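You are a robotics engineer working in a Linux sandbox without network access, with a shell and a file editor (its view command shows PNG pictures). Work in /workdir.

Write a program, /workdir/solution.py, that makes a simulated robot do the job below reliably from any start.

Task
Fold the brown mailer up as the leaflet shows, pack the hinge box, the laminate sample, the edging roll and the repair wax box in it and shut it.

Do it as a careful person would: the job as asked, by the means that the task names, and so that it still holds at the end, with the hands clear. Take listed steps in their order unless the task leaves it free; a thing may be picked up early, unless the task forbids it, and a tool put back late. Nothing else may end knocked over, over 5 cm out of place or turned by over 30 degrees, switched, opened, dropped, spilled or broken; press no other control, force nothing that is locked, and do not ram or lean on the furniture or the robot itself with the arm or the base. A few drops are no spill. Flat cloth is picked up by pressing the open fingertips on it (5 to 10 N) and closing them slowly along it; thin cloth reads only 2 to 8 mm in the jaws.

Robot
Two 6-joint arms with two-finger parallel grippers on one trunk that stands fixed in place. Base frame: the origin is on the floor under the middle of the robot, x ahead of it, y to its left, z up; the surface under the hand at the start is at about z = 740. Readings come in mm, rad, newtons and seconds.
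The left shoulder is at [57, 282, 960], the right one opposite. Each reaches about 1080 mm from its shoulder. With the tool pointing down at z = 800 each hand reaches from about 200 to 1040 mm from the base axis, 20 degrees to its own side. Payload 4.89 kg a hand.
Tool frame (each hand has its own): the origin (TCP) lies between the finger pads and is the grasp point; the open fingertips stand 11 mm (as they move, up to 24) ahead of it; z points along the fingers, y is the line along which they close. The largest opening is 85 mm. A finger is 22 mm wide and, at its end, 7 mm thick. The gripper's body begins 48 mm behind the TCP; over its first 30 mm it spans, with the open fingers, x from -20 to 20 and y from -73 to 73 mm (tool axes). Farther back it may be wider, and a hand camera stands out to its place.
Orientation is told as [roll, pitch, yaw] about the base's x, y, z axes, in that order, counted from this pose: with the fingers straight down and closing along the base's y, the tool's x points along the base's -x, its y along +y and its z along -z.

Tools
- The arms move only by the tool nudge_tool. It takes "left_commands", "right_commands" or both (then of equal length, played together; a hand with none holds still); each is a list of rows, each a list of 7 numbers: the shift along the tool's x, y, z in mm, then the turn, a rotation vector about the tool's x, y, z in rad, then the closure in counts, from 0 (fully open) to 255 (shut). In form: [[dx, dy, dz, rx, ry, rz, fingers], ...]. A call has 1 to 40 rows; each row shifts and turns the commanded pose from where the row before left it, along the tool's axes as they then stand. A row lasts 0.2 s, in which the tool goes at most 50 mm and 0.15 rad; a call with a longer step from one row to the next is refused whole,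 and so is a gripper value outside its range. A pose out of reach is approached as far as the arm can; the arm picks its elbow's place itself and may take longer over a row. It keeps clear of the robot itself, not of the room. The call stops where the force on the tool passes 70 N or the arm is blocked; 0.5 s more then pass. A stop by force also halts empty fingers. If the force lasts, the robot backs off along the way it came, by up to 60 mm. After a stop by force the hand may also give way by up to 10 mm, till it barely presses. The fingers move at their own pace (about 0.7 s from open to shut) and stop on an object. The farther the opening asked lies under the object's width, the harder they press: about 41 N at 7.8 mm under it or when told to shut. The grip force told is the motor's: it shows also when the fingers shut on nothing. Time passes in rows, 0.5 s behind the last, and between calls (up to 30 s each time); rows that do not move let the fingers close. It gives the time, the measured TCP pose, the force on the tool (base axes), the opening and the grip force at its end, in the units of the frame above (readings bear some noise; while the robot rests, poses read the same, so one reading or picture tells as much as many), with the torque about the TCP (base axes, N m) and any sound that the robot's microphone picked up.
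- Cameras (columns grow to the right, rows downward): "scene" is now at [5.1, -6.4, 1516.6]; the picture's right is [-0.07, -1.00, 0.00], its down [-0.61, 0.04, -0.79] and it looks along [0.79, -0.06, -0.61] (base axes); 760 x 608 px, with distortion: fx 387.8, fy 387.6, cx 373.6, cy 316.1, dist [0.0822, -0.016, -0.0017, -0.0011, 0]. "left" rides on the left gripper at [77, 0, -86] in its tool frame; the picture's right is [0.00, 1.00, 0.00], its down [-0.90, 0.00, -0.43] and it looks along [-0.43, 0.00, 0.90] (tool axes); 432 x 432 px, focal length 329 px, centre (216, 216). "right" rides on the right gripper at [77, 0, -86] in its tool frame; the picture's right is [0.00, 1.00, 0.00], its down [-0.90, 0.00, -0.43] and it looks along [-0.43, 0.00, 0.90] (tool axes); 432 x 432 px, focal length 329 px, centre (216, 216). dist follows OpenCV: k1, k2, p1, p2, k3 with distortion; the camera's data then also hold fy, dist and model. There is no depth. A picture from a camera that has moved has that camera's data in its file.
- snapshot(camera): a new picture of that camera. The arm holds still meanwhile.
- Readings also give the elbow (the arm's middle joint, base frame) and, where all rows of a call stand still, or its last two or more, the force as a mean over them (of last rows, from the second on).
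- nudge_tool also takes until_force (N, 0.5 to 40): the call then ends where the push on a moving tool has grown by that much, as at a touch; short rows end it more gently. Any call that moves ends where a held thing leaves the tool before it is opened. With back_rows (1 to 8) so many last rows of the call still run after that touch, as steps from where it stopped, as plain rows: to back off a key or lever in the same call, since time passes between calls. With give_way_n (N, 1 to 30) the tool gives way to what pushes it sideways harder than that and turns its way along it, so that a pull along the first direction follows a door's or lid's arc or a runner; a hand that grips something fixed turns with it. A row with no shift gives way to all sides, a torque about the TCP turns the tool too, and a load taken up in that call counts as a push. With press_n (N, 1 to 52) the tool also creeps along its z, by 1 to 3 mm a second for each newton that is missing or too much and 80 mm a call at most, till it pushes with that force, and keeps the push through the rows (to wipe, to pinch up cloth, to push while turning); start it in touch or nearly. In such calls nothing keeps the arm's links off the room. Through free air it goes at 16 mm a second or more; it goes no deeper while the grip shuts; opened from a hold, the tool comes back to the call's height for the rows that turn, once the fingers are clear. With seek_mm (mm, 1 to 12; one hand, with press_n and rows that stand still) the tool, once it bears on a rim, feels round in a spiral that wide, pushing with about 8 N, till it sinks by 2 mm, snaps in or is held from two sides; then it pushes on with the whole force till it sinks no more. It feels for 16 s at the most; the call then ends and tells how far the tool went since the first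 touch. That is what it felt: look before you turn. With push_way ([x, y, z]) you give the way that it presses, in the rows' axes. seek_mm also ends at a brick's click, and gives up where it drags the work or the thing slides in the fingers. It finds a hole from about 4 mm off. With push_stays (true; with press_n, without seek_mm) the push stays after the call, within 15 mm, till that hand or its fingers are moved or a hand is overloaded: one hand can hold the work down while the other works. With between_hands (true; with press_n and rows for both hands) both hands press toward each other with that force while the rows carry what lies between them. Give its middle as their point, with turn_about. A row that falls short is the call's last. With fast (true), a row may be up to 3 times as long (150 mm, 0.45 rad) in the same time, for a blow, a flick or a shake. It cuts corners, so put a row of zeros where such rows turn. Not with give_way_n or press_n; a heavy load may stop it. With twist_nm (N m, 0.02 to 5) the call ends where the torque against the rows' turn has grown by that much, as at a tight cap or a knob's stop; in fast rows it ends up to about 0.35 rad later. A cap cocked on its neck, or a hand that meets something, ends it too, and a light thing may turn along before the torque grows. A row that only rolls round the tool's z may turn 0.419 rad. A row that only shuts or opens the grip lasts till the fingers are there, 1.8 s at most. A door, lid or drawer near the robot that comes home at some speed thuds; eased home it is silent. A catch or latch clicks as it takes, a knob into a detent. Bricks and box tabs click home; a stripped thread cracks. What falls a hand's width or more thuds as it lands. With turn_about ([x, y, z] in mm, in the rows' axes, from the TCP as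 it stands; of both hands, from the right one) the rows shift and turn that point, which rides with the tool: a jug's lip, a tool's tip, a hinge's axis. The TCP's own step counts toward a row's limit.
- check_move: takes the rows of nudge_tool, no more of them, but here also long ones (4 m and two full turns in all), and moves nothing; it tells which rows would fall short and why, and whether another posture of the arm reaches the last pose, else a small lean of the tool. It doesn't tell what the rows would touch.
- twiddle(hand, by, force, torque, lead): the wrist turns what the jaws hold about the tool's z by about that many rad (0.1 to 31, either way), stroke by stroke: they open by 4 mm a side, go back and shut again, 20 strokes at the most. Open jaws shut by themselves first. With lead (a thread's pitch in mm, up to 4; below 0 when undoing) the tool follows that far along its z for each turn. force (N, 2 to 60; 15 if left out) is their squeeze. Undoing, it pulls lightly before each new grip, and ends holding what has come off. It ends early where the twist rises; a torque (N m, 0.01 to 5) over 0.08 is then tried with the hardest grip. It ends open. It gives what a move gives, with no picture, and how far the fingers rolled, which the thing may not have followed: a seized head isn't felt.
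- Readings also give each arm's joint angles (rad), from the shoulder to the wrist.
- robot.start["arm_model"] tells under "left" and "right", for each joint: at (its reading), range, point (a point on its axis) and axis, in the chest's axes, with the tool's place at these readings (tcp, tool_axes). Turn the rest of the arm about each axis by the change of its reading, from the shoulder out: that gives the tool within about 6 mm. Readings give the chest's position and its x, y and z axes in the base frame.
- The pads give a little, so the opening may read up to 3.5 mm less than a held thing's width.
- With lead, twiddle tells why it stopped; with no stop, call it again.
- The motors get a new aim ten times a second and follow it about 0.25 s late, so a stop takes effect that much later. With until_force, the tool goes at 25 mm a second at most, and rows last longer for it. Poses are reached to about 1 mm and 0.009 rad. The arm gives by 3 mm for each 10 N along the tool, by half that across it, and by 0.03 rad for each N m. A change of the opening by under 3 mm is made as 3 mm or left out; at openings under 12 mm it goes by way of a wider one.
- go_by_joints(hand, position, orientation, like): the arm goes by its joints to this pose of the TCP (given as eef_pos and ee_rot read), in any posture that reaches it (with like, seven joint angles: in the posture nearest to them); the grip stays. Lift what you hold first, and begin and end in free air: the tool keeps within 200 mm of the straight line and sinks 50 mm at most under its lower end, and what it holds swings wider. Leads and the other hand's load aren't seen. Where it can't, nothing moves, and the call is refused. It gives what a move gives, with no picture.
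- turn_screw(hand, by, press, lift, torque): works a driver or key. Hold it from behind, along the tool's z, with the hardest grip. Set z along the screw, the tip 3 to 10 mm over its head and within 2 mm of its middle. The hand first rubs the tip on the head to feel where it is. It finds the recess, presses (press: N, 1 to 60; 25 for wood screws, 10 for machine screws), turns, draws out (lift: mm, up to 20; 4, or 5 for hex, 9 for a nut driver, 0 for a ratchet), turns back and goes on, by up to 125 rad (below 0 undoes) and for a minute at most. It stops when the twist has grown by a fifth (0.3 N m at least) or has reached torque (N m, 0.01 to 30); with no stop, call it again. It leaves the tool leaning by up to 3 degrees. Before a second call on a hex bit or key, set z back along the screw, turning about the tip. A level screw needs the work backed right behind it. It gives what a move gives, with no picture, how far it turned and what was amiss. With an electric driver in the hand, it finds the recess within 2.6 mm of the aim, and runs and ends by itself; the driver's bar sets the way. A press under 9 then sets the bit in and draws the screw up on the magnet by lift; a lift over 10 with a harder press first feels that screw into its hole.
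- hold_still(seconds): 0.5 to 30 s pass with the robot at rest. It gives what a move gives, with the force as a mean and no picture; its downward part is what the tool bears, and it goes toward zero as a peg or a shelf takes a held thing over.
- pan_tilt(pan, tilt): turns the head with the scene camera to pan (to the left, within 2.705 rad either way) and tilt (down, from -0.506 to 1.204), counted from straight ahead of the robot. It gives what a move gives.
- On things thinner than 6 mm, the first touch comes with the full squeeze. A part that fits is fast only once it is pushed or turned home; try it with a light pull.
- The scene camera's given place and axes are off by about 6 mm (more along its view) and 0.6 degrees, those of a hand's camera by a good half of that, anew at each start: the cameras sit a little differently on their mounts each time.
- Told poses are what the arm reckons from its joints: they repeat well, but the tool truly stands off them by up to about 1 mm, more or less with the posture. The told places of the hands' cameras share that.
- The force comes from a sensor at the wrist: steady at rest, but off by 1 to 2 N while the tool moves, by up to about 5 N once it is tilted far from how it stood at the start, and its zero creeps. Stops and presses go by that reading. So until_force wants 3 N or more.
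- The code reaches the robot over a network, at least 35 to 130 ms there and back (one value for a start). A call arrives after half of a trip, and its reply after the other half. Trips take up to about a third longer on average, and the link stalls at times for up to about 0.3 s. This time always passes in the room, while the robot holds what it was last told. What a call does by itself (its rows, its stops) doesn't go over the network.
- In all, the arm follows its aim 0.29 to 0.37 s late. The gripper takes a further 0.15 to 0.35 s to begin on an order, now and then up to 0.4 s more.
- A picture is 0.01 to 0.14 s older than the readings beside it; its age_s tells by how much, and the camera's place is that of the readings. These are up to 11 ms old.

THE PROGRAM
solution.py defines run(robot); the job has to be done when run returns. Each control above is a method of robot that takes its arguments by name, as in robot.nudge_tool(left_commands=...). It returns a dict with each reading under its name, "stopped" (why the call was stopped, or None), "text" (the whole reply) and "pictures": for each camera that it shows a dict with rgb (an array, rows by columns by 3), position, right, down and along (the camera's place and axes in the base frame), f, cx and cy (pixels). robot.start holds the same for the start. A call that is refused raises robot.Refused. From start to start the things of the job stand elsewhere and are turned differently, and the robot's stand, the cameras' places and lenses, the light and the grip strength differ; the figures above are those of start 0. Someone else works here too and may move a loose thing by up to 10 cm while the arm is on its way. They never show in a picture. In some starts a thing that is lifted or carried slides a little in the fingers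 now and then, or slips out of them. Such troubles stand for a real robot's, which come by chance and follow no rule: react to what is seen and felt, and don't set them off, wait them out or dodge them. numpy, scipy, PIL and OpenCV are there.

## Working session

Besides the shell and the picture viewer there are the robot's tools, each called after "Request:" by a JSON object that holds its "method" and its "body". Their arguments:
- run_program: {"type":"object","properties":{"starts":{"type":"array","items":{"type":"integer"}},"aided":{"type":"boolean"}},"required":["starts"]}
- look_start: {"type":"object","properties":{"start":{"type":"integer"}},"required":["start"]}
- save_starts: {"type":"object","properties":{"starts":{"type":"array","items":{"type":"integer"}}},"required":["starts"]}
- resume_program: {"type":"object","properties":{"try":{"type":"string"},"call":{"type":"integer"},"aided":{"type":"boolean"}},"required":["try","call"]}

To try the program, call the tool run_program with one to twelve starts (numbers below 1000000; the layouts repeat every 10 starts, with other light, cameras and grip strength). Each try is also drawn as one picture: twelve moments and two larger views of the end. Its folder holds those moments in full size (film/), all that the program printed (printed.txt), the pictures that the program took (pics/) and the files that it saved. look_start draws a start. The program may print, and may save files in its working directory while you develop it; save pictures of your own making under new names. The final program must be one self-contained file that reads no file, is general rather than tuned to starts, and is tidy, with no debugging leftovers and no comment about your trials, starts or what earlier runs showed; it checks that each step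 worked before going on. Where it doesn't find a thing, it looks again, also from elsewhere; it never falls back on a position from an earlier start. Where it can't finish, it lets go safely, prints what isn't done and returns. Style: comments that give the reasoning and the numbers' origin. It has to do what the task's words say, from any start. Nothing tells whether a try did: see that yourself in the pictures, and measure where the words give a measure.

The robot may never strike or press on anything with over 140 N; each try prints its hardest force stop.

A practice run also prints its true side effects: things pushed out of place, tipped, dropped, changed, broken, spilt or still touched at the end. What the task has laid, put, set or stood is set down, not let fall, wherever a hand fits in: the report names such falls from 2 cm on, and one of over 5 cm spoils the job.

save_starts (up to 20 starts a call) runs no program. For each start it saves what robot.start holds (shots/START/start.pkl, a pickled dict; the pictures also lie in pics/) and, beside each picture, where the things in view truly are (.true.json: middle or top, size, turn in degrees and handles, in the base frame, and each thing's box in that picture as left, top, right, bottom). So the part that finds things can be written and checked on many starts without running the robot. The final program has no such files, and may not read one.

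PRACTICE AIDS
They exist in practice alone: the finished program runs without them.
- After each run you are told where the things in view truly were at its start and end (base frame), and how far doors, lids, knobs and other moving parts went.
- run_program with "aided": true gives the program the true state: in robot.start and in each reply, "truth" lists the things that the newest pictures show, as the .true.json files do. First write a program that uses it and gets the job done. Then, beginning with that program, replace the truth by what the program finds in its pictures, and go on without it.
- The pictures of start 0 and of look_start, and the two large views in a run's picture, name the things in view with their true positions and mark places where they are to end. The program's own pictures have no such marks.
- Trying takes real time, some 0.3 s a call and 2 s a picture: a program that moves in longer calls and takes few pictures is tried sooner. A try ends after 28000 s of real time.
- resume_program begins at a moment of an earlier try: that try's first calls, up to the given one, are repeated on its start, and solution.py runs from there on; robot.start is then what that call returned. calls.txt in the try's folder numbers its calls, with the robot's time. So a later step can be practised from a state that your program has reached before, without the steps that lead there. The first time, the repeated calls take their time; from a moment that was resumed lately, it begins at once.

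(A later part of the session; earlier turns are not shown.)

Request:
{"method": "run_program", "body": {"starts": [1,3,6,7], "aided": true}}

```text
start 1: the program ran to its end; ended at 428 s after 227 calls; force stops 0; side effects: spares mailer is still touched; spares mailer front is still touched; spares mailer right inner is still touched; spares mailer left roll is still touched; picture: runs/045_start1/film.png
truly, at the start (base frame, mm): brown mailer middle [753.0, -91.0, 741.0], turned -112.0 degrees; hinge box middle [892.0, 211.0, 749.0], turned 38.0 degrees; brown mailer inside top [757.0, -93.0, 743.0], turned -112.0 degrees; laminate sample middle [969.0, -405.0, 749.0], turned -93.0 degrees; edging roll middle [825.0, -462.0, 749.0], turned -170.0 degrees; repair wax box middle [750.0, 348.0, 748.0], turned 64.0 degrees; brown mailer right inner wall middle [678.0, -281.0, 741.0], turned to 0.0 degrees (shut 90.0, open 0.0); brown mailer right wall top middle [690.0, -249.0, 741.0], turned to 0.0 degrees (shut 90.0, open 0.0); brown mailer right outer wall middle [703.0, -217.0, 741.0], turned to 0.0 degrees (shut 90.0, open 0.0); brown mailer right back ear middle [793.0, -246.0, 741.0], turned to 0.0 degrees (shut 90.0, open 0.0); brown mailer right front ear middle [618.0, -176.0, 741.0], turned to -0.0 degrees (shut 90.0, open 0.0); brown mailer right lid wing middle [888.0, -270.0, 741.0], turned to 0.0 degrees (shut 90.0, open 0.0); brown mailer left front ear middle [714.0, 63.0, 741.0], turned to -0.0 degrees (shut 90.0, open 0.0); brown mailer front wall middle [665.0, -56.0, 741.0], turned to 0.0 degrees (shut 90.0, open 0.0); brown mailer back wall middle [842.0, -127.0, 741.0], turned to -0.0 degrees (shut 90.0, open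 0.0)
truly, at the end (base frame, mm): brown mailer middle [693.0, -74.0, 741.0], turned -68.0 degrees; hinge box middle [745.0, 229.0, 749.0], turned 37.0 degrees; brown mailer inside top [697.0, -73.0, 743.0], turned -68.0 degrees; laminate sample middle [969.0, -405.0, 749.0], turned -93.0 degrees; edging roll middle [825.0, -462.0, 749.0], turned -170.0 degrees; brown mailer right front ear middle [697.0, -181.0, 774.0], turned to 88.5 degrees (shut 90.0, open 0.0); brown mailer front wall middle [632.0, -99.0, 773.0], turned to 86.1 degrees (shut 90.0, open 0.0); brown mailer left outer wall middle [654.0, 22.0, 773.0], turned to 89.5 degrees (shut 90.0, open 0.0); brown mailer right inner wall middle [730.0, -165.0, 805.0], turned to 7.5 degrees (shut 90.0, open 0.0); brown mailer left wall top middle [655.0, 19.0, 804.0], turned to 90.9 degrees (shut 90.0, open 0.0); brown mailer back wall middle [753.0, -49.0, 773.0], turned to 87.9 degrees (shut 90.0, open 0.0); brown mailer lid middle [782.0, -38.0, 860.0], turned to -26.0 degrees (shut 90.0, open 0.0); brown mailer left lid wing middle [738.0, 69.0, 861.0], turned to 1.4 degrees (shut 90.0, open 0.0); brown mailer right lid wing middle [828.0, -144.0, 860.0], turned to -4.0 degrees (shut 90.0, open 0.0); brown mailer tuck flap middle [821.0, -21.0, 939.0], turned to -0.0 degrees (shut 90.0, open 0.0)
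truly, parts that move: brown mailer right inner wall turns from 90 (shut) to 0 (open) degrees: 0 at the start, 0 to 13.3 on the way, 7.5 at the end; brown mailer right wall top turns from 90 (shut) to 0 (open) degrees: 0 at the start, 0 to 100.9 on the way, 100.7 at the end; brown mailer right outer wall turns from 90 (shut) to 0 (open) degrees: 0 at the start, 0 to 90.2 on the way, 60 at the end; brown mailer right back ear turns from 90 (shut) to 0 (open) degrees: 0 at the start, -78.9 to 156.6 on the way, 86.5 at the end; brown mailer right front ear turns from 90 (shut) to 0 (open) degrees: -0 at the start, -77.3 to 158.5 on the way, 88.5 at the end; brown mailer right lid wing turns from 90 (shut) to 0 (open) degrees: 0 at the start, -17.9 to 55 on the way, -4 at the end; brown mailer left front ear turns from 90 (shut) to 0 (open) degrees: -0 at the start, -78.9 to 159.2 on the way, 89.6 at the end; brown mailer front wall turns from 90 (shut) to 0 (open) degrees: 0 at the start, -2 to 161.5 on the way, 86.1 at the end
TROUBLE rroll the tabs of the right wall did not click home

start 3: the program ran to its end; ended at 307 s after 174 calls; force stops 0; side effects: spares mailer is still touched; picture: runs/045_start3/film.png
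truly, at the start (base frame, mm): brown mailer middle [749.0, -76.0, 741.0], turned -103.0 degrees; hinge box middle [742.0, 239.0, 749.0], turned -61.0 degrees; brown mailer inside top [753.0, -77.0, 743.0], turned -103.0 degrees; laminate sample middle [735.0, -385.0, 749.0], turned -33.0 degrees; edging roll middle [958.0, -440.0, 749.0], turned 101.0 degrees; repair wax box middle [966.0, 193.0, 748.0], turned 21.0 degrees; brown mailer left front ear middle [687.0, 71.0, 741.0], turned to -0.0 degrees (shut 90.0, open 0.0); brown mailer left inner wall middle [796.0, 122.0, 741.0], turned to 0.0 degrees (shut 90.0, open 0.0); brown mailer left wall top middle [788.0, 89.0, 741.0], turned to 0.0 degrees (shut 90.0, open 0.0); brown mailer right front ear middle [627.0, -180.0, 741.0], turned to -0.0 degrees (shut 90.0, open 0.0); brown mailer left outer wall middle [780.0, 55.0, 741.0], turned to 0.0 degrees (shut 90.0, open 0.0); brown mailer right inner wall middle [702.0, -275.0, 741.0], turned to 0.0 degrees (shut 90.0, open 0.0); brown mailer right wall top middle [710.0, -242.0, 741.0], turned to 0.0 degrees (shut 90.0, open 0.0); brown mailer right outer wall middle [718.0, -208.0, 741.0], turned to 0.0 degrees (shut 90.0, open 0.0); brown mailer left back ear middle [871.0, 27.0, 741.0], turned to 0.0 degrees (shut 90.0, open 0.0); brown mailer front wall middle [656.0, -54.0, 741.0], turned to 0.0 degrees (shut 90.0, open 0.0)
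truly, at the end (base frame, mm): brown mailer middle [664.0, -75.0, 741.0], turned -89.0 degrees; hinge box middle [742.0, 239.0, 749.0], turned -61.0 degrees; brown mailer inside top [668.0, -75.0, 743.0], turned -89.0 degrees; laminate sample middle [735.0, -385.0, 749.0], turned -33.0 degrees; edging roll middle [958.0, -440.0, 749.0], turned 101.0 degrees; repair wax box middle [843.0, 272.0, 748.0], turned 21.0 degrees; brown mailer back wall middle [733.0, -74.0, 773.0], turned to 81.4 degrees (shut 90.0, open 0.0); brown mailer right back ear middle [707.0, -175.0, 776.0], turned to 88.0 degrees (shut 90.0, open 0.0); brown mailer front wall middle [597.0, -77.0, 773.0], turned to 83.9 degrees (shut 90.0, open 0.0); brown mailer right front ear middle [628.0, -177.0, 775.0], turned to 87.7 degrees (shut 90.0, open 0.0); brown mailer right outer wall middle [667.0, -210.0, 741.0], turned to 0.0 degrees (shut 90.0, open 0.0); brown mailer left back ear middle [701.0, 27.0, 776.0], turned to 86.9 degrees (shut 90.0, open 0.0); brown mailer lid middle [771.0, -73.0, 857.0], turned to -23.8 degrees (shut 90.0, open 0.0); brown mailer left front ear middle [623.0, 22.0, 775.0], turned to 93.1 degrees (shut 90.0, open 0.0); brown mailer right wall top middle [668.0, -245.0, 742.0], turned to 0.0 degrees (shut 90.0, open 0.0); brown mailer left outer wall middle [660.0, 60.0, 742.0], turned to 0.1 degrees (shut 90.0, open 0.0)
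truly, parts that move: brown mailer left front ear turns from 90 (shut) to 0 (open) degrees: -0 at the start, -78.9 to 159.2 on the way, 93.1 at the end; brown mailer left inner wall turns from 90 (shut) to 0 (open) degrees: 0 at the start, 0 to 0 on the way, 0 at the end; brown mailer left wall top turns from 90 (shut) to 0 (open) degrees: 0 at the start, 0 to 0 on the way, 0 at the end; brown mailer right front ear turns from 90 (shut) to 0 (open) degrees: -0 at the start, -76.7 to 158.8 on the way, 87.7 at the end; brown mailer left outer wall turns from 90 (shut) to 0 (open) degrees: 0 at the start, 0 to 0.1 on the way, 0.1 at the end; brown mailer right inner wall turns from 90 (shut) to 0 (open) degrees: 0 at the start, 0 to 0 on the way, -0 at the end; brown mailer right wall top turns from 90 (shut) to 0 (open) degrees: 0 at the start, 0 to 0.1 on the way, 0 at the end; brown mailer right outer wall turns from 90 (shut) to 0 (open) degrees: 0 at the start, 0 to 0.1 on the way, 0 at the end
Trying again: the panel "left front ear" stands at only -45 degrees.
Trying again: the panel "left front ear" stands at only -45 degrees.
TROUBLE lfe the panel "left front ear" stands at only -45 degrees

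start 6: the program ran to its end; ended at 357 s after 206 calls; force stops 2, the hardest at 70 N; side effects: spares mailer is still touched; picture: runs/045_start6/film.png
truly, at the start (base frame, mm): brown mailer middle [717.0, 27.0, 741.0], turned -103.0 degrees; hinge box middle [700.0, 378.0, 749.0], turned 67.0 degrees; brown mailer inside top [721.0, 26.0, 743.0], turned -103.0 degrees; laminate sample middle [778.0, -335.0, 749.0], turned 136.0 degrees; edging roll middle [846.0, -241.0, 749.0], turned 57.0 degrees; repair wax box middle [884.0, 230.0, 748.0], turned 13.0 degrees; brown mailer left front ear middle [655.0, 173.0, 741.0], turned to -0.0 degrees (shut 90.0, open 0.0); brown mailer left inner wall middle [764.0, 225.0, 741.0], turned to 0.0 degrees (shut 90.0, open 0.0); brown mailer left wall top middle [756.0, 192.0, 741.0], turned to 0.0 degrees (shut 90.0, open 0.0); brown mailer left outer wall middle [748.0, 158.0, 741.0], turned to 0.0 degrees (shut 90.0, open 0.0); brown mailer front wall middle [624.0, 49.0, 741.0], turned to 0.0 degrees (shut 90.0, open 0.0); brown mailer left back ear middle [838.0, 130.0, 741.0], turned to 0.0 degrees (shut 90.0, open 0.0); brown mailer right inner wall middle [670.0, -172.0, 741.0], turned to 0.0 degrees (shut 90.0, open 0.0); brown mailer right wall top middle [678.0, -139.0, 741.0], turned to 0.0 degrees (shut 90.0, open 0.0); brown mailer right front ear middle [596.0, -77.0, 741.0], turned to -0.0 degrees (shut 90.0, open 0.0); brown mailer right outer wall middle [686.0, -105.0, 741.0], turned to 0.0 degrees (shut 90.0, open 0.0)
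truly, at the end (base frame, mm): brown mailer middle [623.0, 22.0, 741.0], turned -86.0 degrees; hinge box middle [700.0, 378.0, 749.0], turned 67.0 degrees; brown mailer inside top [627.0, 22.0, 743.0], turned -86.0 degrees; laminate sample middle [778.0, -335.0, 749.0], turned 136.0 degrees; edging roll middle [655.0, -292.0, 749.0], turned 57.0 degrees; repair wax box middle [793.0, 327.0, 748.0], turned 14.0 degrees; brown mailer back wall middle [692.0, 27.0, 773.0], turned to 80.5 degrees (shut 90.0, open 0.0); brown mailer right back ear middle [671.0, -77.0, 776.0], turned to 86.0 degrees (shut 90.0, open 0.0); brown mailer front wall middle [555.0, 16.0, 773.0], turned to 83.6 degrees (shut 90.0, open 0.0); brown mailer right front ear middle [592.0, -82.0, 775.0], turned to 88.5 degrees (shut 90.0, open 0.0); brown mailer right outer wall middle [633.0, -113.0, 741.0], turned to 0.0 degrees (shut 90.0, open 0.0); brown mailer left back ear middle [655.0, 125.0, 776.0], turned to 87.9 degrees (shut 90.0, open 0.0); brown mailer left front ear middle [576.0, 117.0, 775.0], turned to 92.3 degrees (shut 90.0, open 0.0); brown mailer lid middle [731.0, 30.0, 856.0], turned to -24.3 degrees (shut 90.0, open 0.0); brown mailer right wall top middle [636.0, -148.0, 742.0], turned to 0.1 degrees (shut 90.0, open 0.0); brown mailer left outer wall middle [612.0, 156.0, 742.0], turned to 0.6 degrees (shut 90.0, open 0.0)
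truly, parts that move: brown mailer left front ear turns from 90 (shut) to 0 (open) degrees: -0 at the start, -78.9 to 159.6 on the way, 92.3 at the end; brown mailer left inner wall turns from 90 (shut) to 0 (open) degrees: 0 at the start, 0 to 0 on the way, 0 at the end; brown mailer left wall top turns from 90 (shut) to 0 (open) degrees: 0 at the start, 0 to 0 on the way, 0 at the end; brown mailer left outer wall turns from 90 (shut) to 0 (open) degrees: 0 at the start, 0 to 0.8 on the way, 0.6 at the end; brown mailer front wall turns from 90 (shut) to 0 (open) degrees: 0 at the start, -2.1 to 161.7 on the way, 83.6 at the end; brown mailer left back ear turns from 90 (shut) to 0 (open) degrees: 0 at the start, -78.9 to 159 on the way, 87.9 at the end; brown mailer right inner wall turns from 90 (shut) to 0 (open) degrees: 0 at the start, 0 to 0 on the way, -0 at the end; brown mailer right wall top turns from 90 (shut) to 0 (open) degrees: 0 at the start, 0 to 0.1 on the way, 0.1 at the end
Trying again: the arm was stopped: stopped in row 29 (left hand): the force on the tool passed its limit at 70 N (the readings are from after the stop); the commanded pose is now the measured one.
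Trying again: the arm was stopped: stopped in row 29 (left hand): the force on the tool passed its limit at 70 N (the readings are from after the stop); the commanded pose is now the measured one.
Trying again: the panel "left front ear" stands at only -45 degrees.
Trying again: the panel "left front ear" stands at only -45 degrees.
TROUBLE lfe the panel "left front ear" stands at only -45 degrees

start 7: the program ran to its end; ended at 291 s after 154 calls; force stops 0; side effects: spares mailer is still touched; spares mailer left inner is still touched; picture: runs/045_start7/film.png
truly, at the start (base frame, mm): brown mailer middle [734.0, 18.0, 741.0], turned -83.0 degrees; hinge box middle [859.0, 376.0, 749.0], turned -54.0 degrees; brown mailer inside top [738.0, 19.0, 743.0], turned -83.0 degrees; laminate sample middle [687.0, -276.0, 749.0], turned 160.0 degrees; edging roll middle [808.0, -338.0, 749.0], turned 38.0 degrees; repair wax box middle [718.0, 317.0, 748.0], turned -7.0 degrees; brown mailer left inner wall middle [710.0, 221.0, 741.0], turned to 0.0 degrees (shut 90.0, open 0.0); brown mailer left wall top middle [714.0, 187.0, 741.0], turned to 0.0 degrees (shut 90.0, open 0.0); brown mailer left outer wall middle [718.0, 152.0, 741.0], turned to 0.0 degrees (shut 90.0, open 0.0); brown mailer left front ear middle [625.0, 135.0, 741.0], turned to -0.0 degrees (shut 90.0, open 0.0); brown mailer left back ear middle [812.0, 157.0, 741.0], turned to 0.0 degrees (shut 90.0, open 0.0); brown mailer right front ear middle [656.0, -121.0, 741.0], turned to -0.0 degrees (shut 90.0, open 0.0); brown mailer left lid wing middle [910.0, 155.0, 741.0], turned to 0.0 degrees (shut 90.0, open 0.0); brown mailer right inner wall middle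 [758.0, -185.0, 741.0], turned to 0.0 degrees (shut 90.0, open 0.0); brown mailer right wall top middle [754.0, -151.0, 741.0], turned to 0.0 degrees (shut 90.0, open 0.0); brown mailer right outer wall middle [750.0, -116.0, 741.0], turned to 0.0 degrees (shut 90.0, open 0.0)
truly, at the end (base frame, mm): brown mailer middle [612.0, 20.0, 741.0], turned -88.0 degrees; brown mailer inside top [616.0, 21.0, 743.0], turned -88.0 degrees; laminate sample middle [687.0, -276.0, 749.0], turned 160.0 degrees; repair wax box middle [718.0, 317.0, 748.0], turned -7.0 degrees; brown mailer left inner wall middle [608.0, 114.0, 777.0], turned to 110.9 degrees (shut 90.0, open 0.0); brown mailer left outer wall middle [608.0, 124.0, 773.0], turned to 89.7 degrees (shut 90.0, open 0.0); brown mailer left wall top middle [608.0, 121.0, 806.0], turned to 61.8 degrees (shut 90.0, open 0.0); brown mailer left front ear middle [573.0, 119.0, 771.0], turned to 89.6 degrees (shut 90.0, open 0.0); brown mailer left back ear middle [644.0, 122.0, 772.0], turned to 89.6 degrees (shut 90.0, open 0.0); brown mailer back wall middle [676.0, 23.0, 773.0], turned to 89.0 degrees (shut 90.0, open 0.0); brown mailer right back ear middle [651.0, -79.0, 772.0], turned to 87.9 degrees (shut 90.0, open 0.0); brown mailer front wall middle [548.0, 18.0, 773.0], turned to 91.2 degrees (shut 90.0, open 0.0); brown mailer right front ear middle [581.0, -82.0, 771.0], turned to 87.4 degrees (shut 90.0, open 0.0); brown mailer right outer wall middle [617.0, -114.0, 741.0], turned to 0.0 degrees (shut 90.0, open 0.0); brown mailer left lid wing middle [694.0, 139.0, 864.0], turned to 1.4 degrees (shut 90.0, open 0.0); brown mailer lid middle [698.0, 24.0, 863.0], turned to -19.3 degrees (shut 90.0, open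 0.0)
truly, parts that move: brown mailer left inner wall turns from 90 (shut) to 0 (open) degrees: 0 at the start, 0 to 116.5 on the way, 110.9 at the end; brown mailer left wall top turns from 90 (shut) to 0 (open) degrees: 0 at the start, 0 to 70.5 on the way, 61.8 at the end; brown mailer left outer wall turns from 90 (shut) to 0 (open) degrees: 0 at the start, 0 to 90.3 on the way, 89.7 at the end; brown mailer left front ear turns from 90 (shut) to 0 (open) degrees: -0 at the start, -78.9 to 158.9 on the way, 89.6 at the end; brown mailer left back ear turns from 90 (shut) to 0 (open) degrees: 0 at the start, -78.9 to 154.9 on the way, 89.6 at the end; brown mailer right front ear turns from 90 (shut) to 0 (open) degrees: -0 at the start, -77.4 to 158.3 on the way, 87.4 at the end; brown mailer left lid wing turns from 90 (shut) to 0 (open) degrees: 0 at the start, 0 to 5 on the way, 1.4 at the end; brown mailer right inner wall turns from 90 (shut) to 0 (open) degrees: 0 at the start, 0 to 0 on the way, 0 at the end
TROUBLE lroll the tabs of the left wall did not click home
```

```bash
cd /workdir; echo "== 1"; sed -n '/step lroll/,$p' runs/045_start1/log.txt | cut -c1-200 | grep -v "flatten\|let_wall\|stand_by" | head -46
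```

```text
== 1
#### step lroll after call 153
154 roll_side:1221 L[-154,-99,-29]F[0,2,0] R[25,14,2]F[0,-1,35] | [1,1,1]y0 bw=92 fw=92 lfe=88 l=-20 rbe=86 rfe=88
155 roll_side:1222 L[-154,-59,-28]F[0,1,-1] R[25,14,2]F[0,-1,34] | [1,1,1]y0 bw=92 fw=92 lfe=88 l=-20 rbe=86 rfe=88
156 roll_side:1223 L[-116,-60,46]F[-3,2,1] R[24,14,2]F[1,0,35] | [1,1,1]y0 bw=89 fw=92 lbe=89 lfe=89 low=84 rbe=86 rfe=88
157 roll_side:1224 L[-142,-22,111]F[0,0,0] R[24,14,2]F[0,-1,35] | [1,1,1]y0 bw=89 fw=92 lfe=89 liw=3 low=75 lwt=3 rbe=86 rfe=88
158 roll_side:1226 L[-143,-21,115]F[0,0,0]g56/0 R[24,14,2]F[1,0,35] | [1,1,1]y0 bw=89 fw=92 lfe=90 liw=4 low=87 lwt=4 rbe=86 rfe=88
159 roll_side:1227 L[-88,-22,65]F[0,-1,3]g56/0 R[24,14,2]F[1,0,35] | [1,1,1]y0 bw=89 fw=92 lbe=90 lfe=90 liw=26 low=90 lwt=68 rbe=86 rfe=88
160 roll_side:1229 L[-99,-7,15]F[4,1,-1]g13/2 R[24,14,2]F[0,-1,35] | [1,1,1]y0 bw=89 fw=91 lbe=90 lfe=90 liw=108 low=90 lwt=70 rbe=86 rfe=88
161 roll_side:1233 L[-99,-7,15]F[8,1,0]g9/24 R[24,14,2]F[0,-1,35] | [1,1,1]y0 bw=89 fw=91 lbe=90 lfe=90 liw=111 low=90 lwt=69 rbe=86 rfe=88
162 roll_side:1235 L[-100,-7,15]F[4,-6,27]g9/25 R[24,14,2]F[0,1,33] | [1,1,1]y0 bw=89 fw=91 lbe=90 lfe=90 liw=109 low=90 lwt=71 rbe=86 rfe=88
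163 roll_side:1235 L[-99,-6,5]F[5,0,16]g10/14 R[24,14,2]F[0,0,34] | [1,1,1]y0 bw=89 fw=91 lbe=90 lfe=90 liw=105 low=90 lwt=76 rbe=86 rfe=88
164 roll_side:1238 L[-100,-6,5]F[4,-3,2]g10/14 R[24,14,2]F[0,0,34] | [1,1,1]y0 bw=89 fw=91 lbe=90 lfe=90 liw=104 low=90 lwt=76 rbe=86 rfe=88
165 roll_side:1242 L[-100,-5,5]F[0,1,0]g14/0 R[24,14,2]F[0,0,34] | [1,1,1]y0 bw=89 fw=91 lbe=90 lfe=90 liw=104 low=90 lwt=75 rbe=86 rfe=88
166 roll_side:1243 L[-99,-8,24]F[0,1,-1]g14/0 R[24,14,2]F[0,0,34] | [1,1,1]y0 bw=89 fw=91 lbe=90 lfe=90 liw=104 low=90 lwt=75 rbe=86 rfe=88
167 roll_side:1233 L[-100,-7,25]F[6,3,-1]g10/13 R[24,14,2]F[0,-1,35] | [1,1,1]y0 bw=89 fw=91 lbe=90 lfe=90 liw=106 low=90 lwt=75 rbe=86 rfe=88
168 roll_side:1235 L[-99,-6,19]F[3,-2,17]g10/16 R[24,14,2]F[0,0,34] | [1,1,1]y0 bw=89 fw=91 lbe=90 lfe=90 liw=104 low=90 lwt=76 rbe=86 rfe=88
169 roll_side:1235 L[-100,-6,16]F[3,-1,20]g10/17 R[24,14,2]F[0,0,34] | [1,1,1]y0 bw=89 fw=91 lbe=90 lfe=90 liw=104 low=90 lwt=77 rbe=86 rfe=88
170 roll_side:1235 L[-99,-6,11]F[3,0,19]g10/17 R[24,14,2]F[0,0,34] | [1,1,1]y0 bw=89 fw=91 lbe=90 lfe=90 liw=102 low=90 lwt=78 rbe=86 rfe=88
171 roll_side:1235 L[-100,-5,6]F[3,1,20]g10/17 R[24,14,2]F[0,0,34] | [1,1,1]y0 bw=89 fw=91 lbe=90 lfe=90 liw=101 low=90 lwt=79 rbe=86 rfe=88
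172 roll_side:1238 L[-100,-5,5]F[3,-1,1]g10/17 R[24,14,2]F[0,0,34] | [1,1,1]y0 bw=89 fw=91 lbe=90 lfe=90 liw=101 low=90 lwt=80 rbe=86 rfe=88
173 roll_side:1242 L[-101,-5,5]F[0,0,0]g14/0 R[24,14,2]F[0,0,35] | [1,1,1]y0 bw=89 fw=91 lbe=90 lfe=90 liw=101 low=90 lwt=78 rbe=86 rfe=88
174 roll_side:1243 L[-100,-7,25]F[0,1,-1]g14/0 R[24,14,2]F[0,0,34] | [1,1,1]y0 bw=89 fw=91 lbe=90 lfe=90 liw=101 low=90 lwt=78 rbe=86 rfe=88
175 roll_side:1233 L[-100,-8,24]F[4,0,-1]g10/14 R[24,14,2]F[0,-1,34] | [1,1,1]y0 bw=89 fw=91 lbe=90 lfe=90 liw=102 low=90 lwt=78 rbe=86 rfe=88
176 roll_side:1235 L[-99,-7,19]F[4,-1,16]g10/15 R[24,14,2]F[0,0,34] | [1,1,1]y0 bw=89 fw=91 lbe=90 lfe=90 liw=102 low=90 lwt=79 rbe=86 rfe=88
177 roll_side:1235 L[-100,-6,15]F[4,1,17]g10/15 R[24,14,2]F[0,0,34] | [1,1,1]y0 bw=89 fw=91 lbe=90 lfe=90 liw=101 low=90 lwt=80 rbe=86 rfe=88
178 roll_side:1235 L[-100,-6,9]F[4,0,17]g10/15 R[24,14,2]F[0,0,34] | [0,1,1]y0 bw=89 fw=91 lbe=90 lfe=90 liw=100 low=90 lwt=80 rbe=86 rfe=88 TEXT ['heard: click,click']
179 roll_side:1238 L[-100,-6,9]F[3,-1,0]g10/13 R[24,14,2]F[0,-1,35] | [0,1,1]y0 bw=89 fw=91 lbe=90 lfe=90 liw=100 low=90 lwt=80 rbe=86 rfe=88
189 t=345 ## look [368] frame err [-1.5, -0.5] -0.9 at [-4.8, -4.4] 0.3 bw=89/89 fw=92/91 liw=90/89 low=91/90 lwt=90/91 l=-20/-20 rbe=86/86 rfe=90/88
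#### step swap2 after call 189
190 change_hands:1110 R[26,15,6]F[0,-1,0] | [3,0,1]y1 bw=89 fw=91 liw=89 low=90 lwt=91 l=-20 rbe=86 rfe=88
191 change_hands:1110 R[26,14,111]F[-1,0,0] | [3,0,1]y1 bw=89 fw=91 liw=89 lwt=91 l=-20 rbe=86 rfe=88 rlw=31
193 hold_inside:1102 L[-46,12,117]F[0,1,0] | [3,0,1]y1 bw=89 fw=91 liw=89 low=90 lwt=91 l=-20 rlw=31
194 press_base:1086 L[-21,13,12]F[0,1,0] | [3,0,1]y1 bw=89 fw=91 liw=89 low=90 lwt=91 l=-20 rbe=86 rfe=88 rlw=31
195 press_base:1087 L[-22,12,3]F[-2,4,33] | [3,0,1]y1 bw=89 fw=91 liw=89 low=90 lwt=91 l=-20 rbe=86 rfe=88 rlw=31
197 t=357 ## look [346] frame err [-0.1, -0.3] -1.0 at [-3.6, -4.4] 0.3 bw=89/89 fw=92/91 liw=90/89 low=91/90 lwt=90/91 l=-21/-20 rbe=86/86 rfe=90/88 rlw=32/31
#### step wingb after call 197
198 bend_wing_back:1211 L[-24,12,3]F[-3,0,34] R[129,26,110]F[-1,-1,0] | [1,0,1]y1 bw=89 fw=91 liw=89 low=90 lwt=91 l=-20 rbe=86 rfe=88 rlw=31
199 bend_wing_back:1212 L[-24,12,3]F[-3,0,34] R[129,102,102]F[-1,-2,1] | [1,0,1]y1 bw=88 fw=91 liw=89 low=90 lwt=91 l=-34 rbe=86 rfe=88 rlw=-18
200 bend_wing_back:1213 L[-24,12,3]F[-3,1,33] R[129,26,110]F[-1,0,-1] | [1,0,1]y1 bw=88 fw=91 liw=89 low=90 lwt=91 l=-27 rbe=86 rfe=88 rlw=-4
#### step rroll after call 200
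201 roll_side:1221 L[-24,12,3]F[-2,0,33] R[154,-98,-30]F[-1,0,-1] | [1,0,1]y1 bw=88 fw=91 liw=89 low=90 lwt=91 l=-27 rbe=86 rfe=88
202 roll_side:1222 L[-24,12,3]F[-3,0,35] R[154,-58,-29]F[-1,-1,-1] | [1,0,1]y1 bw=88 fw=91 liw=89 low=90 lwt=91 l=-27 rbe=86 rfe=88
203 roll_side:1223 L[-24,13,3]F[-2,1,34] R[116,-59,45]F[1,0,-3] | [1,1,1]y2 bw=88 fw=91 liw=89 low=90 lwt=91 l=-27 rbe=89 rfe=90 row=87
204 roll_side:1224 L[-21,14,3]F[8,9,31] R[143,-23,109]F[1,-7,-2] | [2,17,2]y12 bw=88 fw=91 liw=88 low=90 lwt=91 l=-26 rbe=88 rfe=89 riw=3 row=77 rwt=4
205 roll_side:1226 L[-22,14,3]F[7,9,31] R[145,-27,112]F[2,-7,-3]g54/0 | [2,18,2]y12 bw=88 fw=91 liw=88 low=90 lwt=91 l=-26 rbe=90 rfe=90 riw=2 row=90 rwt=3
206 roll_side:1227 L[-23,15,3]F[5,11,31] R[89,-23,65]F[2,-10,3]g58/0 | [-1,25,1]y16 bw=88 fw=91 liw=88 low=90 lwt=91 l=-26 rbe=89 rfe=89 riw=13 row=82 rwt=56
```

```bash
cd /workdir && echo "== 7"; grep '## look' runs/045_start7/log.txt | tail -2 | cut -c1-200; sed -n '/step lroll/,$p' runs/045_start7/log.txt | cut -c1-180 | head -28; echo "== 6";  sed -n '/step swap /,/step lfe/p' runs/045_start6/log.txt | cut -c1-200 | head -24
```

```text
== 7
116 t=221 ## look [257] frame err [0.5, -0.5] 0.4 at [-3.1, -2.9] 2.2 bw=79/79 fw=93/83 lbe=87/85 lfe=90/88 l=-25/-26 rbe=88/88 rfe=90/88 rlw=34/33
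125 t=238 ## look [266] frame err [0.3, -0.8] 0.3 at [-3.1, -2.9] 2.2 bw=91/92 fw=92/92 lbe=87/85 lfe=90/88 l=-19/-19 rbe=87/88 rfe=90/88 rlw=34/33
#### step lroll after call 125
126 roll_side:1221 L[-154,-100,-29]F[0,2,0] R[21,14,3]F[1,1,34] | [0,1,1]y-1 bw=92 fw=92 lfe=88 l=-19 rbe=88 rfe=88
127 roll_side:1222 L[-154,-58,-28]F[-1,2,0] R[21,14,3]F[2,1,35] | [0,1,1]y-1 bw=92 fw=92 lfe=88 l=-19 rbe=88 rfe=88
128 roll_side:1223 L[-115,-60,46]F[-3,2,-1] R[21,14,3]F[1,1,34] | [0,1,1]y-1 bw=89 fw=92 lbe=89 lfe=90 low=87 rbe=88 rfe=88
129 roll_side:1224 L[-143,-21,110]F[-1,-1,0] R[21,14,3]F[1,0,35] | [0,1,1]y-1 bw=89 fw=92 lfe=89 liw=3 low=76 lwt=3 rbe=88 rfe=88
130 roll_side:1226 L[-143,-21,114]F[0,0,0]g56/0 R[21,14,3]F[2,1,34] | [0,1,1]y-1 bw=89 fw=92 lfe=90 liw=4 low=88 lwt=4 rbe=88 rfe=88
131 roll_side:1227 L[-88,-21,65]F[-1,-1,4]g56/0 R[21,14,3]F[1,1,34] | [0,1,1]y-1 bw=89 fw=92 lbe=90 lfe=90 liw=26 low=90 lwt=68 rbe=88 rfe=88
132 roll_side:1229 L[-101,-8,15]F[-2,-2,1]g9/18 R[21,14,3]F[2,1,34] | [0,1,1]y-1 bw=89 fw=91 lbe=90 lfe=90 liw=111 low=90 lwt=69 rbe=88 rfe=88
133 roll_side:1233 L[-101,-7,16]F[0,-2,2]g9/9 R[21,14,3]F[1,1,34] | [0,1,1]y-1 bw=89 fw=91 lbe=90 lfe=90 liw=111 low=90 lwt=69 rbe=88 rfe=88
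134 roll_side:1235 L[-101,-6,8]F[-1,-1,13]g9/10 R[21,14,3]F[1,1,34] | [0,1,1]y-1 bw=89 fw=91 lbe=90 lfe=90 liw=110 low=90 lwt=70 rbe=88 rfe=88
135 roll_side:1235 L[-101,-6,3]F[-2,0,14]g9/10 R[21,14,3]F[1,1,34] | [0,1,1]y-1 bw=89 fw=91 lbe=90 lfe=90 liw=110 low=90 lwt=70 rbe=88 rfe=88
136 roll_side:1238 L[-101,-6,3]F[0,-3,2]g9/9 R[21,14,3]F[1,1,34] | [0,1,1]y-1 bw=89 fw=91 lbe=90 lfe=90 liw=110 low=90 lwt=70 rbe=88 rfe=88
137 roll_side:1242 L[-101,-5,3]F[0,0,3]g14/1 R[21,14,3]F[1,1,34] | [0,1,1]y-1 bw=89 fw=91 lbe=90 lfe=90 liw=109 low=90 lwt=68 rbe=88 rfe=88
138 roll_side:1243 L[-99,-7,23]F[1,0,-1]g14/1 R[21,14,3]F[1,1,34] | [0,1,1]y-1 bw=89 fw=91 lbe=90 lfe=90 liw=110 low=90 lwt=64 rbe=88 rfe=88
139 roll_side:1233 L[-101,-7,24]F[0,2,0]g9/20 R[21,14,3]F[1,0,35] | [0,1,1]y-1 bw=89 fw=91 lbe=90 lfe=90 liw=115 low=90 lwt=65 rbe=88 rfe=88
140 roll_side:1235 L[-101,-7,22]F[-3,-5,26]g9/22 R[21,14,3]F[1,2,33] | [0,1,1]y-1 bw=89 fw=91 lbe=90 lfe=90 liw=114 low=90 lwt=66 rbe=88 rfe=88
141 roll_side:1235 L[-101,-6,12]F[-2,1,15]g10/12 R[21,14,3]F[2,2,34] | [0,1,1]y-1 bw=89 fw=91 lbe=90 lfe=90 liw=111 low=90 lwt=69 rbe=88 rfe=88
142 roll_side:1235 L[-101,-5,8]F[-2,1,16]g10/12 R[21,14,3]F[1,1,34] | [0,1,1]y-1 bw=89 fw=91 lbe=90 lfe=90 liw=110 low=90 lwt=70 rbe=88 rfe=88
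143 roll_side:1235 L[-101,-6,3]F[-2,0,16]g10/12 R[21,14,3]F[1,1,34] | [0,1,1]y-1 bw=89 fw=91 lbe=90 lfe=90 liw=110 low=90 lwt=70 rbe=88 rfe=88
144 roll_side:1238 L[-101,-6,3]F[2,-1,2]g10/12 R[21,14,3]F[1,1,34] | [0,1,1]y-1 bw=89 fw=91 lbe=90 lfe=90 liw=110 low=90 lwt=70 rbe=88 rfe=88
145 roll_side:1242 L[-101,-5,3]F[1,-1,1]g14/1 R[21,14,3]F[1,1,34] | [0,1,1]y-1 bw=89 fw=91 lbe=90 lfe=90 liw=111 low=90 lwt=67 rbe=88 rfe=88
146 roll_side:1243 L[-99,-7,24]F[0,1,-1]g14/1 R[21,14,3]F[1,1,34] | [0,1,1]y-1 bw=89 fw=91 lbe=90 lfe=90 liw=111 low=90 lwt=62 rbe=88 rfe=88
147 roll_side:1233 L[-101,-7,24]F[1,3,0]g9/9 R[21,14,3]F[1,0,35] | [0,1,1]y-1 bw=89 fw=91 lbe=90 lfe=90 liw=116 low=90 lwt=63 rbe=88 rfe=87
148 roll_side:1235 L[-101,-7,12]F[0,1,5]g9/18 R[21,14,3]F[1,1,34] | [0,1,1]y-1 bw=89 fw=91 lbe=90 lfe=90 liw=114 low=90 lwt=66 rbe=88 rfe=87
149 roll_side:1235 L[-101,-7,12]F[-2,-1,17]g9/17 R[21,14,3]F[1,1,34] | [0,1,1]y-1 bw=89 fw=91 lbe=90 lfe=90 liw=114 low=90 lwt=66 rbe=88 rfe=87
150 roll_side:1235 L[-101,-7,9]F[-2,-2,24]g10/18 R[21,14,3]F[1,2,34] | [0,1,1]y-1 bw=89 fw=91 lbe=90 lfe=90 liw=113 low=90 lwt=67 rbe=88 rfe=87
151 roll_side:1235 L[-101,-6,5]F[-3,-2,23]g9/19 R[21,14,3]F[1,2,33] | [0,1,1]y-1 bw=89 fw=91 lbe=90 lfe=90 liw=111 low=90 lwt=69 rbe=88 rfe=87
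152 roll_side:1238 L[-101,-6,5]F[-1,-1,3]g9/18 R[21,14,3]F[1,0,34] | [0,1,1]y-1 bw=89 fw=91 lbe=90 lfe=90 liw=110 low=90 lwt=70 rbe=88 rfe=87
== 6
#### step swap after call 156
157 change_hands:1110 L[-34,22,6]F[-2,0,1] | [0,1,1]y-0 bw=83 fw=83 lbe=-44 lfe=-44 l=-24 rbe=86 rfe=88
158 change_hands:1110 L[-34,21,112]F[-1,0,1] | [0,1,1]y-0 bw=83 fw=83 lbe=-44 lfe=-44 l=-24 rbe=86 rlw=33
159 stand_by:1106 L[-219,-9,159]F[-1,0,1] | [0,1,1]y-0 lfe=-44 rbe=86 rfe=88 rlw=33
160 hold_inside:1102 R[46,12,118]F[0,-1,0] | [0,1,1]y-0 bw=83 fw=83 l=-24 rbe=86 rfe=88 rlw=33
161 press_base:1086 R[21,12,12]F[-1,0,0] | [0,1,1]y-0 bw=83 fw=83 lbe=-44 l=-24 rbe=86 rfe=88 rlw=33
162 press_base:1087 R[21,12,3]F[3,-5,36] | [0,1,1]y-0 bw=83 fw=83 lbe=-44 l=-24 rbe=86 rfe=88 rlw=33
164 t=274 ## look [217] frame err [-0.8, 0.7] -0.1 at [-2.7, 6.4] 4.4 bw=83/83 fw=94/83 lbe=-43/-44 l=-26/-24 rbe=88/86 rfe=90/88 rlw=34/33
#### step lbe after call 164
165 fold_ear:1181 L[-201,127,95]F[-1,0,2] R[22,10,3]F[2,-5,36] | [1,-1,1]y-0 bw=83 fw=83 lbe=-44 l=-24 rbe=86 rfe=88 rlw=33
166 fold_ear:1182 L[-126,128,25]F[-1,0,1] R[22,10,3]F[2,-5,37] | [1,-1,1]y-0 bw=83 fw=83 lbe=-44 l=-24 rbe=86 rfe=88
167 fold_ear:1183 L[-62,41,25]F[-2,-1,0] R[22,10,3]F[2,-5,36] | [1,-1,1]y-0 bw=80 fw=83 lbe=159 l=-24 rbe=86 rfe=88
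168 fold_ear:1185 L[-119,25,24]F[-2,0,1] R[22,10,3]F[3,-4,37] | [1,-1,1]y-0 bw=80 fw=83 lbe=88 lfe=-44 rbe=86 rfe=88
169 fold_ear:1186 L[-159,9,104]F[-2,0,1] R[22,10,3]F[3,-4,36] | [1,0,1]y-0 bw=80 fw=83 lbe=88 rbe=86 rfe=88
170 stand_by:1106 L[-219,-9,159]F[0,0,0] R[22,10,3]F[2,-5,37] | [1,0,1]y-0 bw=80 fw=83 lbe=88 l=-24 rbe=86 rfe=88 rlw=33
172 t=296 ## look [249] frame err [-0.8, 0.7] -0.1 at [-2.7, 6.7] 4.5 bw=81/80 fw=94/83 lbe=89/88 l=-26/-24 rbe=88/86 rfe=90/88 rlw=34/33
#### step lfe after call 172
```

```bash
cd /workdir && sed -n '/step lfe/,$p' runs/045_start6/log.txt | cut -c1-230 | head -14; grep '##' runs/045_start6/log.txt | cut -c1-150 | sed -n '1,60p' | grep -v "survey\|spot"; grep -n "TEXT" runs/045_start6/log.txt | cut -c1-260; ls runs/045_start3/v*.pkl | tail -12
```

```text
#### step lfe after call 172
173 fold_ear:1181 L[-201,-124,94]F[-1,0,0] R[22,10,3]F[3,-1,36] | [1,0,1]y-0 bw=80 fw=83 lbe=88 lfe=-44 l=-24 rbe=86 rfe=88 rlw=33
174 fold_ear:1182 L[-127,-124,24]F[-2,-1,1] R[22,10,3]F[2,-2,36] | [1,0,1]y-0 bw=80 fw=83 lbe=88 lfe=-44 l=-24 rbe=86 rfe=88
175 fold_ear:1183 L[-61,-40,24]F[-1,0,1] R[22,10,3]F[1,-2,36] | [1,0,1]y-0 bw=80 fw=87 lbe=88 lfe=160 l=-24 rbe=86 rfe=88
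176 fold_ear:1185 L[-122,-21,25]F[0,-1,1] R[22,10,3]F[2,-2,35] | [1,0,1]y-0 bw=80 fw=86 lbe=88 lfe=88 rbe=86 rfe=88
177 fold_ear:1186 L[-161,-21,105]F[-1,0,0] R[22,10,3]F[1,-1,36] | [1,0,1]y-0 bw=80 fw=86 lbe=88 lfe=88 rbe=86 rfe=88
178 stand_by:1106 L[-219,-8,159]F[0,-1,1] R[22,10,3]F[-1,-1,36] | [1,0,1]y-0 bw=80 fw=86 lbe=88 lfe=88 l=-24 rbe=86 rfe=88 rlw=33
180 t=313 ## look [251] frame err [-0.4, 0.3] -0.1 at [-3.1, 7.0] 4.5 bw=81/80 fw=94/86 lbe=89/88 lfe=-45/88 l=-25/-24 rbe=88/86 rfe=90/88 rlw=34/33
181 insist:1072 L[-218,-6,163]F[-1,0,1] R[22,10,3]F[0,-1,36] | [1,0,1]y-0 bw=80 fw=86 lbe=88 lfe=88 l=-24 rbe=86 rfe=88 rlw=33
182 insist:1072 L[-219,-7,258]F[-1,0,0] R[22,10,3]F[-1,-1,35] | [1,0,1]y-0 bw=80 fw=86 lbe=88 lfe=88 l=-24 rbe=86 rfe=88 rlw=33
183 stand_by:1106 L[-220,-8,159]F[-1,-1,1] R[22,10,3]F[-1,-1,36] | [1,0,1]y-0 bw=80 fw=86 lbe=88 lfe=88 l=-24 rbe=86 rfe=88 rlw=33
185 t=317 ## look [252] frame err [-0.4, 0.2] -0.1 at [-3.1, 7.0] 4.5 bw=81/80 fw=94/86 lbe=89/88 lfe=-45/88 l=-24/-24 rbe=88/86 rfe=90/88 rlw=34/33
186 fold_ear:1181 L[-202,-124,95]F[-1,0,1] R[22,10,3]F[2,-1,36] | [1,0,1]y-0 bw=80 fw=86 lbe=88 lfe=88 l=-24 rbe=86 rfe=88 rlw=33
187 fold_ear:1182 L[-127,-124,24]F[-1,-1,0] R[22,10,3]F[2,-2,36] | [0,0,1]y-0 bw=80 fw=86 lbe=88 lfe=88 l=-24 rbe=86 rfe=88
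4 t=2 ## locate_blank table [568.1, 17.9] frame err [2.2, 4.3] 0.6 at [-8.7, 108.9] -13.3
13 t=16 ## calibrate table [568.1, 17.9] frame err [2.1, 0.0] -0.0 at [-8.7, 108.9] -13.3
#### step lay after call 13
## way [[755.0, 15.0, -103.0], [656.0, 18.0, -90.0]]
33 t=40 ## locate_blank table [575.8, 18.5] frame err [1.9, 0.1] -0.1 at [-8.2, 101.2] -13.3
61 t=71 ## locate_blank table [575.8, 18.5] frame err [2.2, 0.0] -0.1 at [-8.2, 101.2] -13.3
69 t=86 ## locate_blank table [575.8, 18.5] frame err [-1.1, 0.1] -0.4 at [-7.6, 13.1] -4.5
77 t=98 ## locate_blank table [575.8, 18.5] frame err [-1.1, 0.8] -0.4 at [-1.5, 2.0] -0.8
86 t=112 ## calibrate table [575.8, 18.5] frame err [-1.1, -0.5] -0.4 at [-1.4, 2.0] -0.8
90 t=114 ## locate_blank table [575.8, 18.5] frame err [-0.5, 0.1] -0.3 at [-1.5, 2.0] -0.8
#### step back after call 90
100 t=135 ## look [162] frame err [-0.4, 1.0] -0.4 at [-3.4, -2.7] 0.5 bw=11/11 l=5/6 rlw=54/55
111 t=164 ## look [279] frame err [-0.0, -0.5] -0.4 at [-3.3, -3.8] 0.5 bw=92/90 lbe=-43/-44 l=-29/-24 rbe=-43/-44 rlw=35/33
#### step hold after call 111
116 t=171 ## look [259] frame err [0.1, -0.7] -0.2 at [-3.2, -3.8] 0.5 bw=92/90 lbe=-43/-44 l=-29/-24 rlw=36/33
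#### step front after call 116
124 t=187 ## look [220] frame err [-0.1, -1.1] -0.4 at [-3.3, 1.2] 2.3 bw=90/89 fw=-0/75 lbe=-43/-44 lfe=0/-5 l=-29/-24 rlw=35/33
132 t=202 ## look [228] frame err [0.4, -0.9] -0.6 at [-3.4, 4.2] 3.7 bw=89/88 fw=-0/80 lbe=-43/-44 lfe=0/-9 l=-28/-24 rlw=35/33
140 t=224 ## look [261] frame err [0.1, -0.8] -0.2 at [-2.5, 6.2] 4.5 bw=89/88 fw=95/94 lbe=-43/-44 lfe=-44/-44 l=-28/-24 rlw=35/33
#### step rbe after call 140
148 t=245 ## look [293] frame err [0.4, -1.0] -0.2 at [-2.5, 6.2] 4.5 bw=85/83 fw=94/94 lbe=-43/-44 lfe=-44/-44 l=-28/-24 rbe=88/86
#### step rfe after call 148
156 t=263 ## look [276] frame err [0.1, -1.2] -0.1 at [-2.4, 6.3] 4.5 bw=84/83 fw=94/83 lbe=-43/-44 lfe=-44/-44 l=-27/-24 rbe=88/86 rfe=90/88
#### step swap after call 156
164 t=274 ## look [217] frame err [-0.8, 0.7] -0.1 at [-2.7, 6.4] 4.4 bw=83/83 fw=94/83 lbe=-43/-44 l=-26/-24 rbe=88/86 rfe=90/88 rlw=34/33
#### step lbe after call 164
172 t=296 ## look [249] frame err [-0.8, 0.7] -0.1 at [-2.7, 6.7] 4.5 bw=81/80 fw=94/83 lbe=89/88 l=-26/-24 rbe=88/86 rfe=90/88 rlw=34/33
#### step lfe after call 172
180 t=313 ## look [251] frame err [-0.4, 0.3] -0.1 at [-3.1, 7.0] 4.5 bw=81/80 fw=94/86 lbe=89/88 lfe=-45/88 l=-25/-24 rbe=88/86 rfe=90/88 rlw=34/33
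185 t=317 ## look [252] frame err [-0.4, 0.2] -0.1 at [-3.1, 7.0] 4.5 bw=81/80 fw=94/86 lbe=89/88 lfe=-45/88 l=-24/-24 rbe=88/86 rfe=90/88 rlw=34/33
193 t=335 ## look [250] frame err [0.1, 0.2] -0.2 at [-3.5, 6.9] 4.6 bw=80/80 fw=94/84 lbe=89/88 lfe=-45/92 l=-24/-24 rbe=88/86 rfe=90/88 rlw=34/33
198 t=339 ## look [249] frame err [-0.0, 0.5] -0.2 at [-3.5, 6.9] 4.6 bw=81/80 fw=94/84 lbe=89/88 lfe=-45/92 l=-24/-24 rbe=88/86 rfe=90/88 rlw=34/33
206 t=357 ## look [251] frame err [0.0, 0.4] -0.2 at [-3.5, 6.9] 4.6 bw=80/80 fw=94/84 lbe=89/88 lfe=-45/92 l=-24/-24 rbe=88/86 rfe=90/88 rlw=34/33
    p.say('#### step',name,'after call',p.n); f()
103:118 fold_front_wall:1168 L[-33,28,5]F[-2,-2,6] R[33,-30,34]F[-1,-1,4] | [0,5,1]y2 bw=89 fw=139 lbe=-44 lfe=-11 l=-24 rfe=-11 TEXT ['stopped in row 29 (left hand): the force on the tool passed its limit at 70 N (the readings are from after the']
110:126 fold_front_wall:1168 L[-33,24,4]F[0,-4,8] R[32,-28,32]F[-1,-1,6] | [0,4,1]y2 bw=88 fw=143 lbe=-44 lfe=-21 l=-24 rfe=-21 TEXT ['stopped in row 29 (left hand): the force on the tool passed its limit at 70 N (the readings are from after the']
runs/045_start3/v139.pkl
runs/045_start3/v140.pkl
runs/045_start3/v147.pkl
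runs/045_start3/v148.pkl
runs/045_start3/v152.pkl
runs/045_start3/v153.pkl
runs/045_start3/v160.pkl
runs/045_start3/v161.pkl
runs/045_start3/v165.pkl
runs/045_start3/v166.pkl
runs/045_start3/v173.pkl
runs/045_start3/v174.pkl
```

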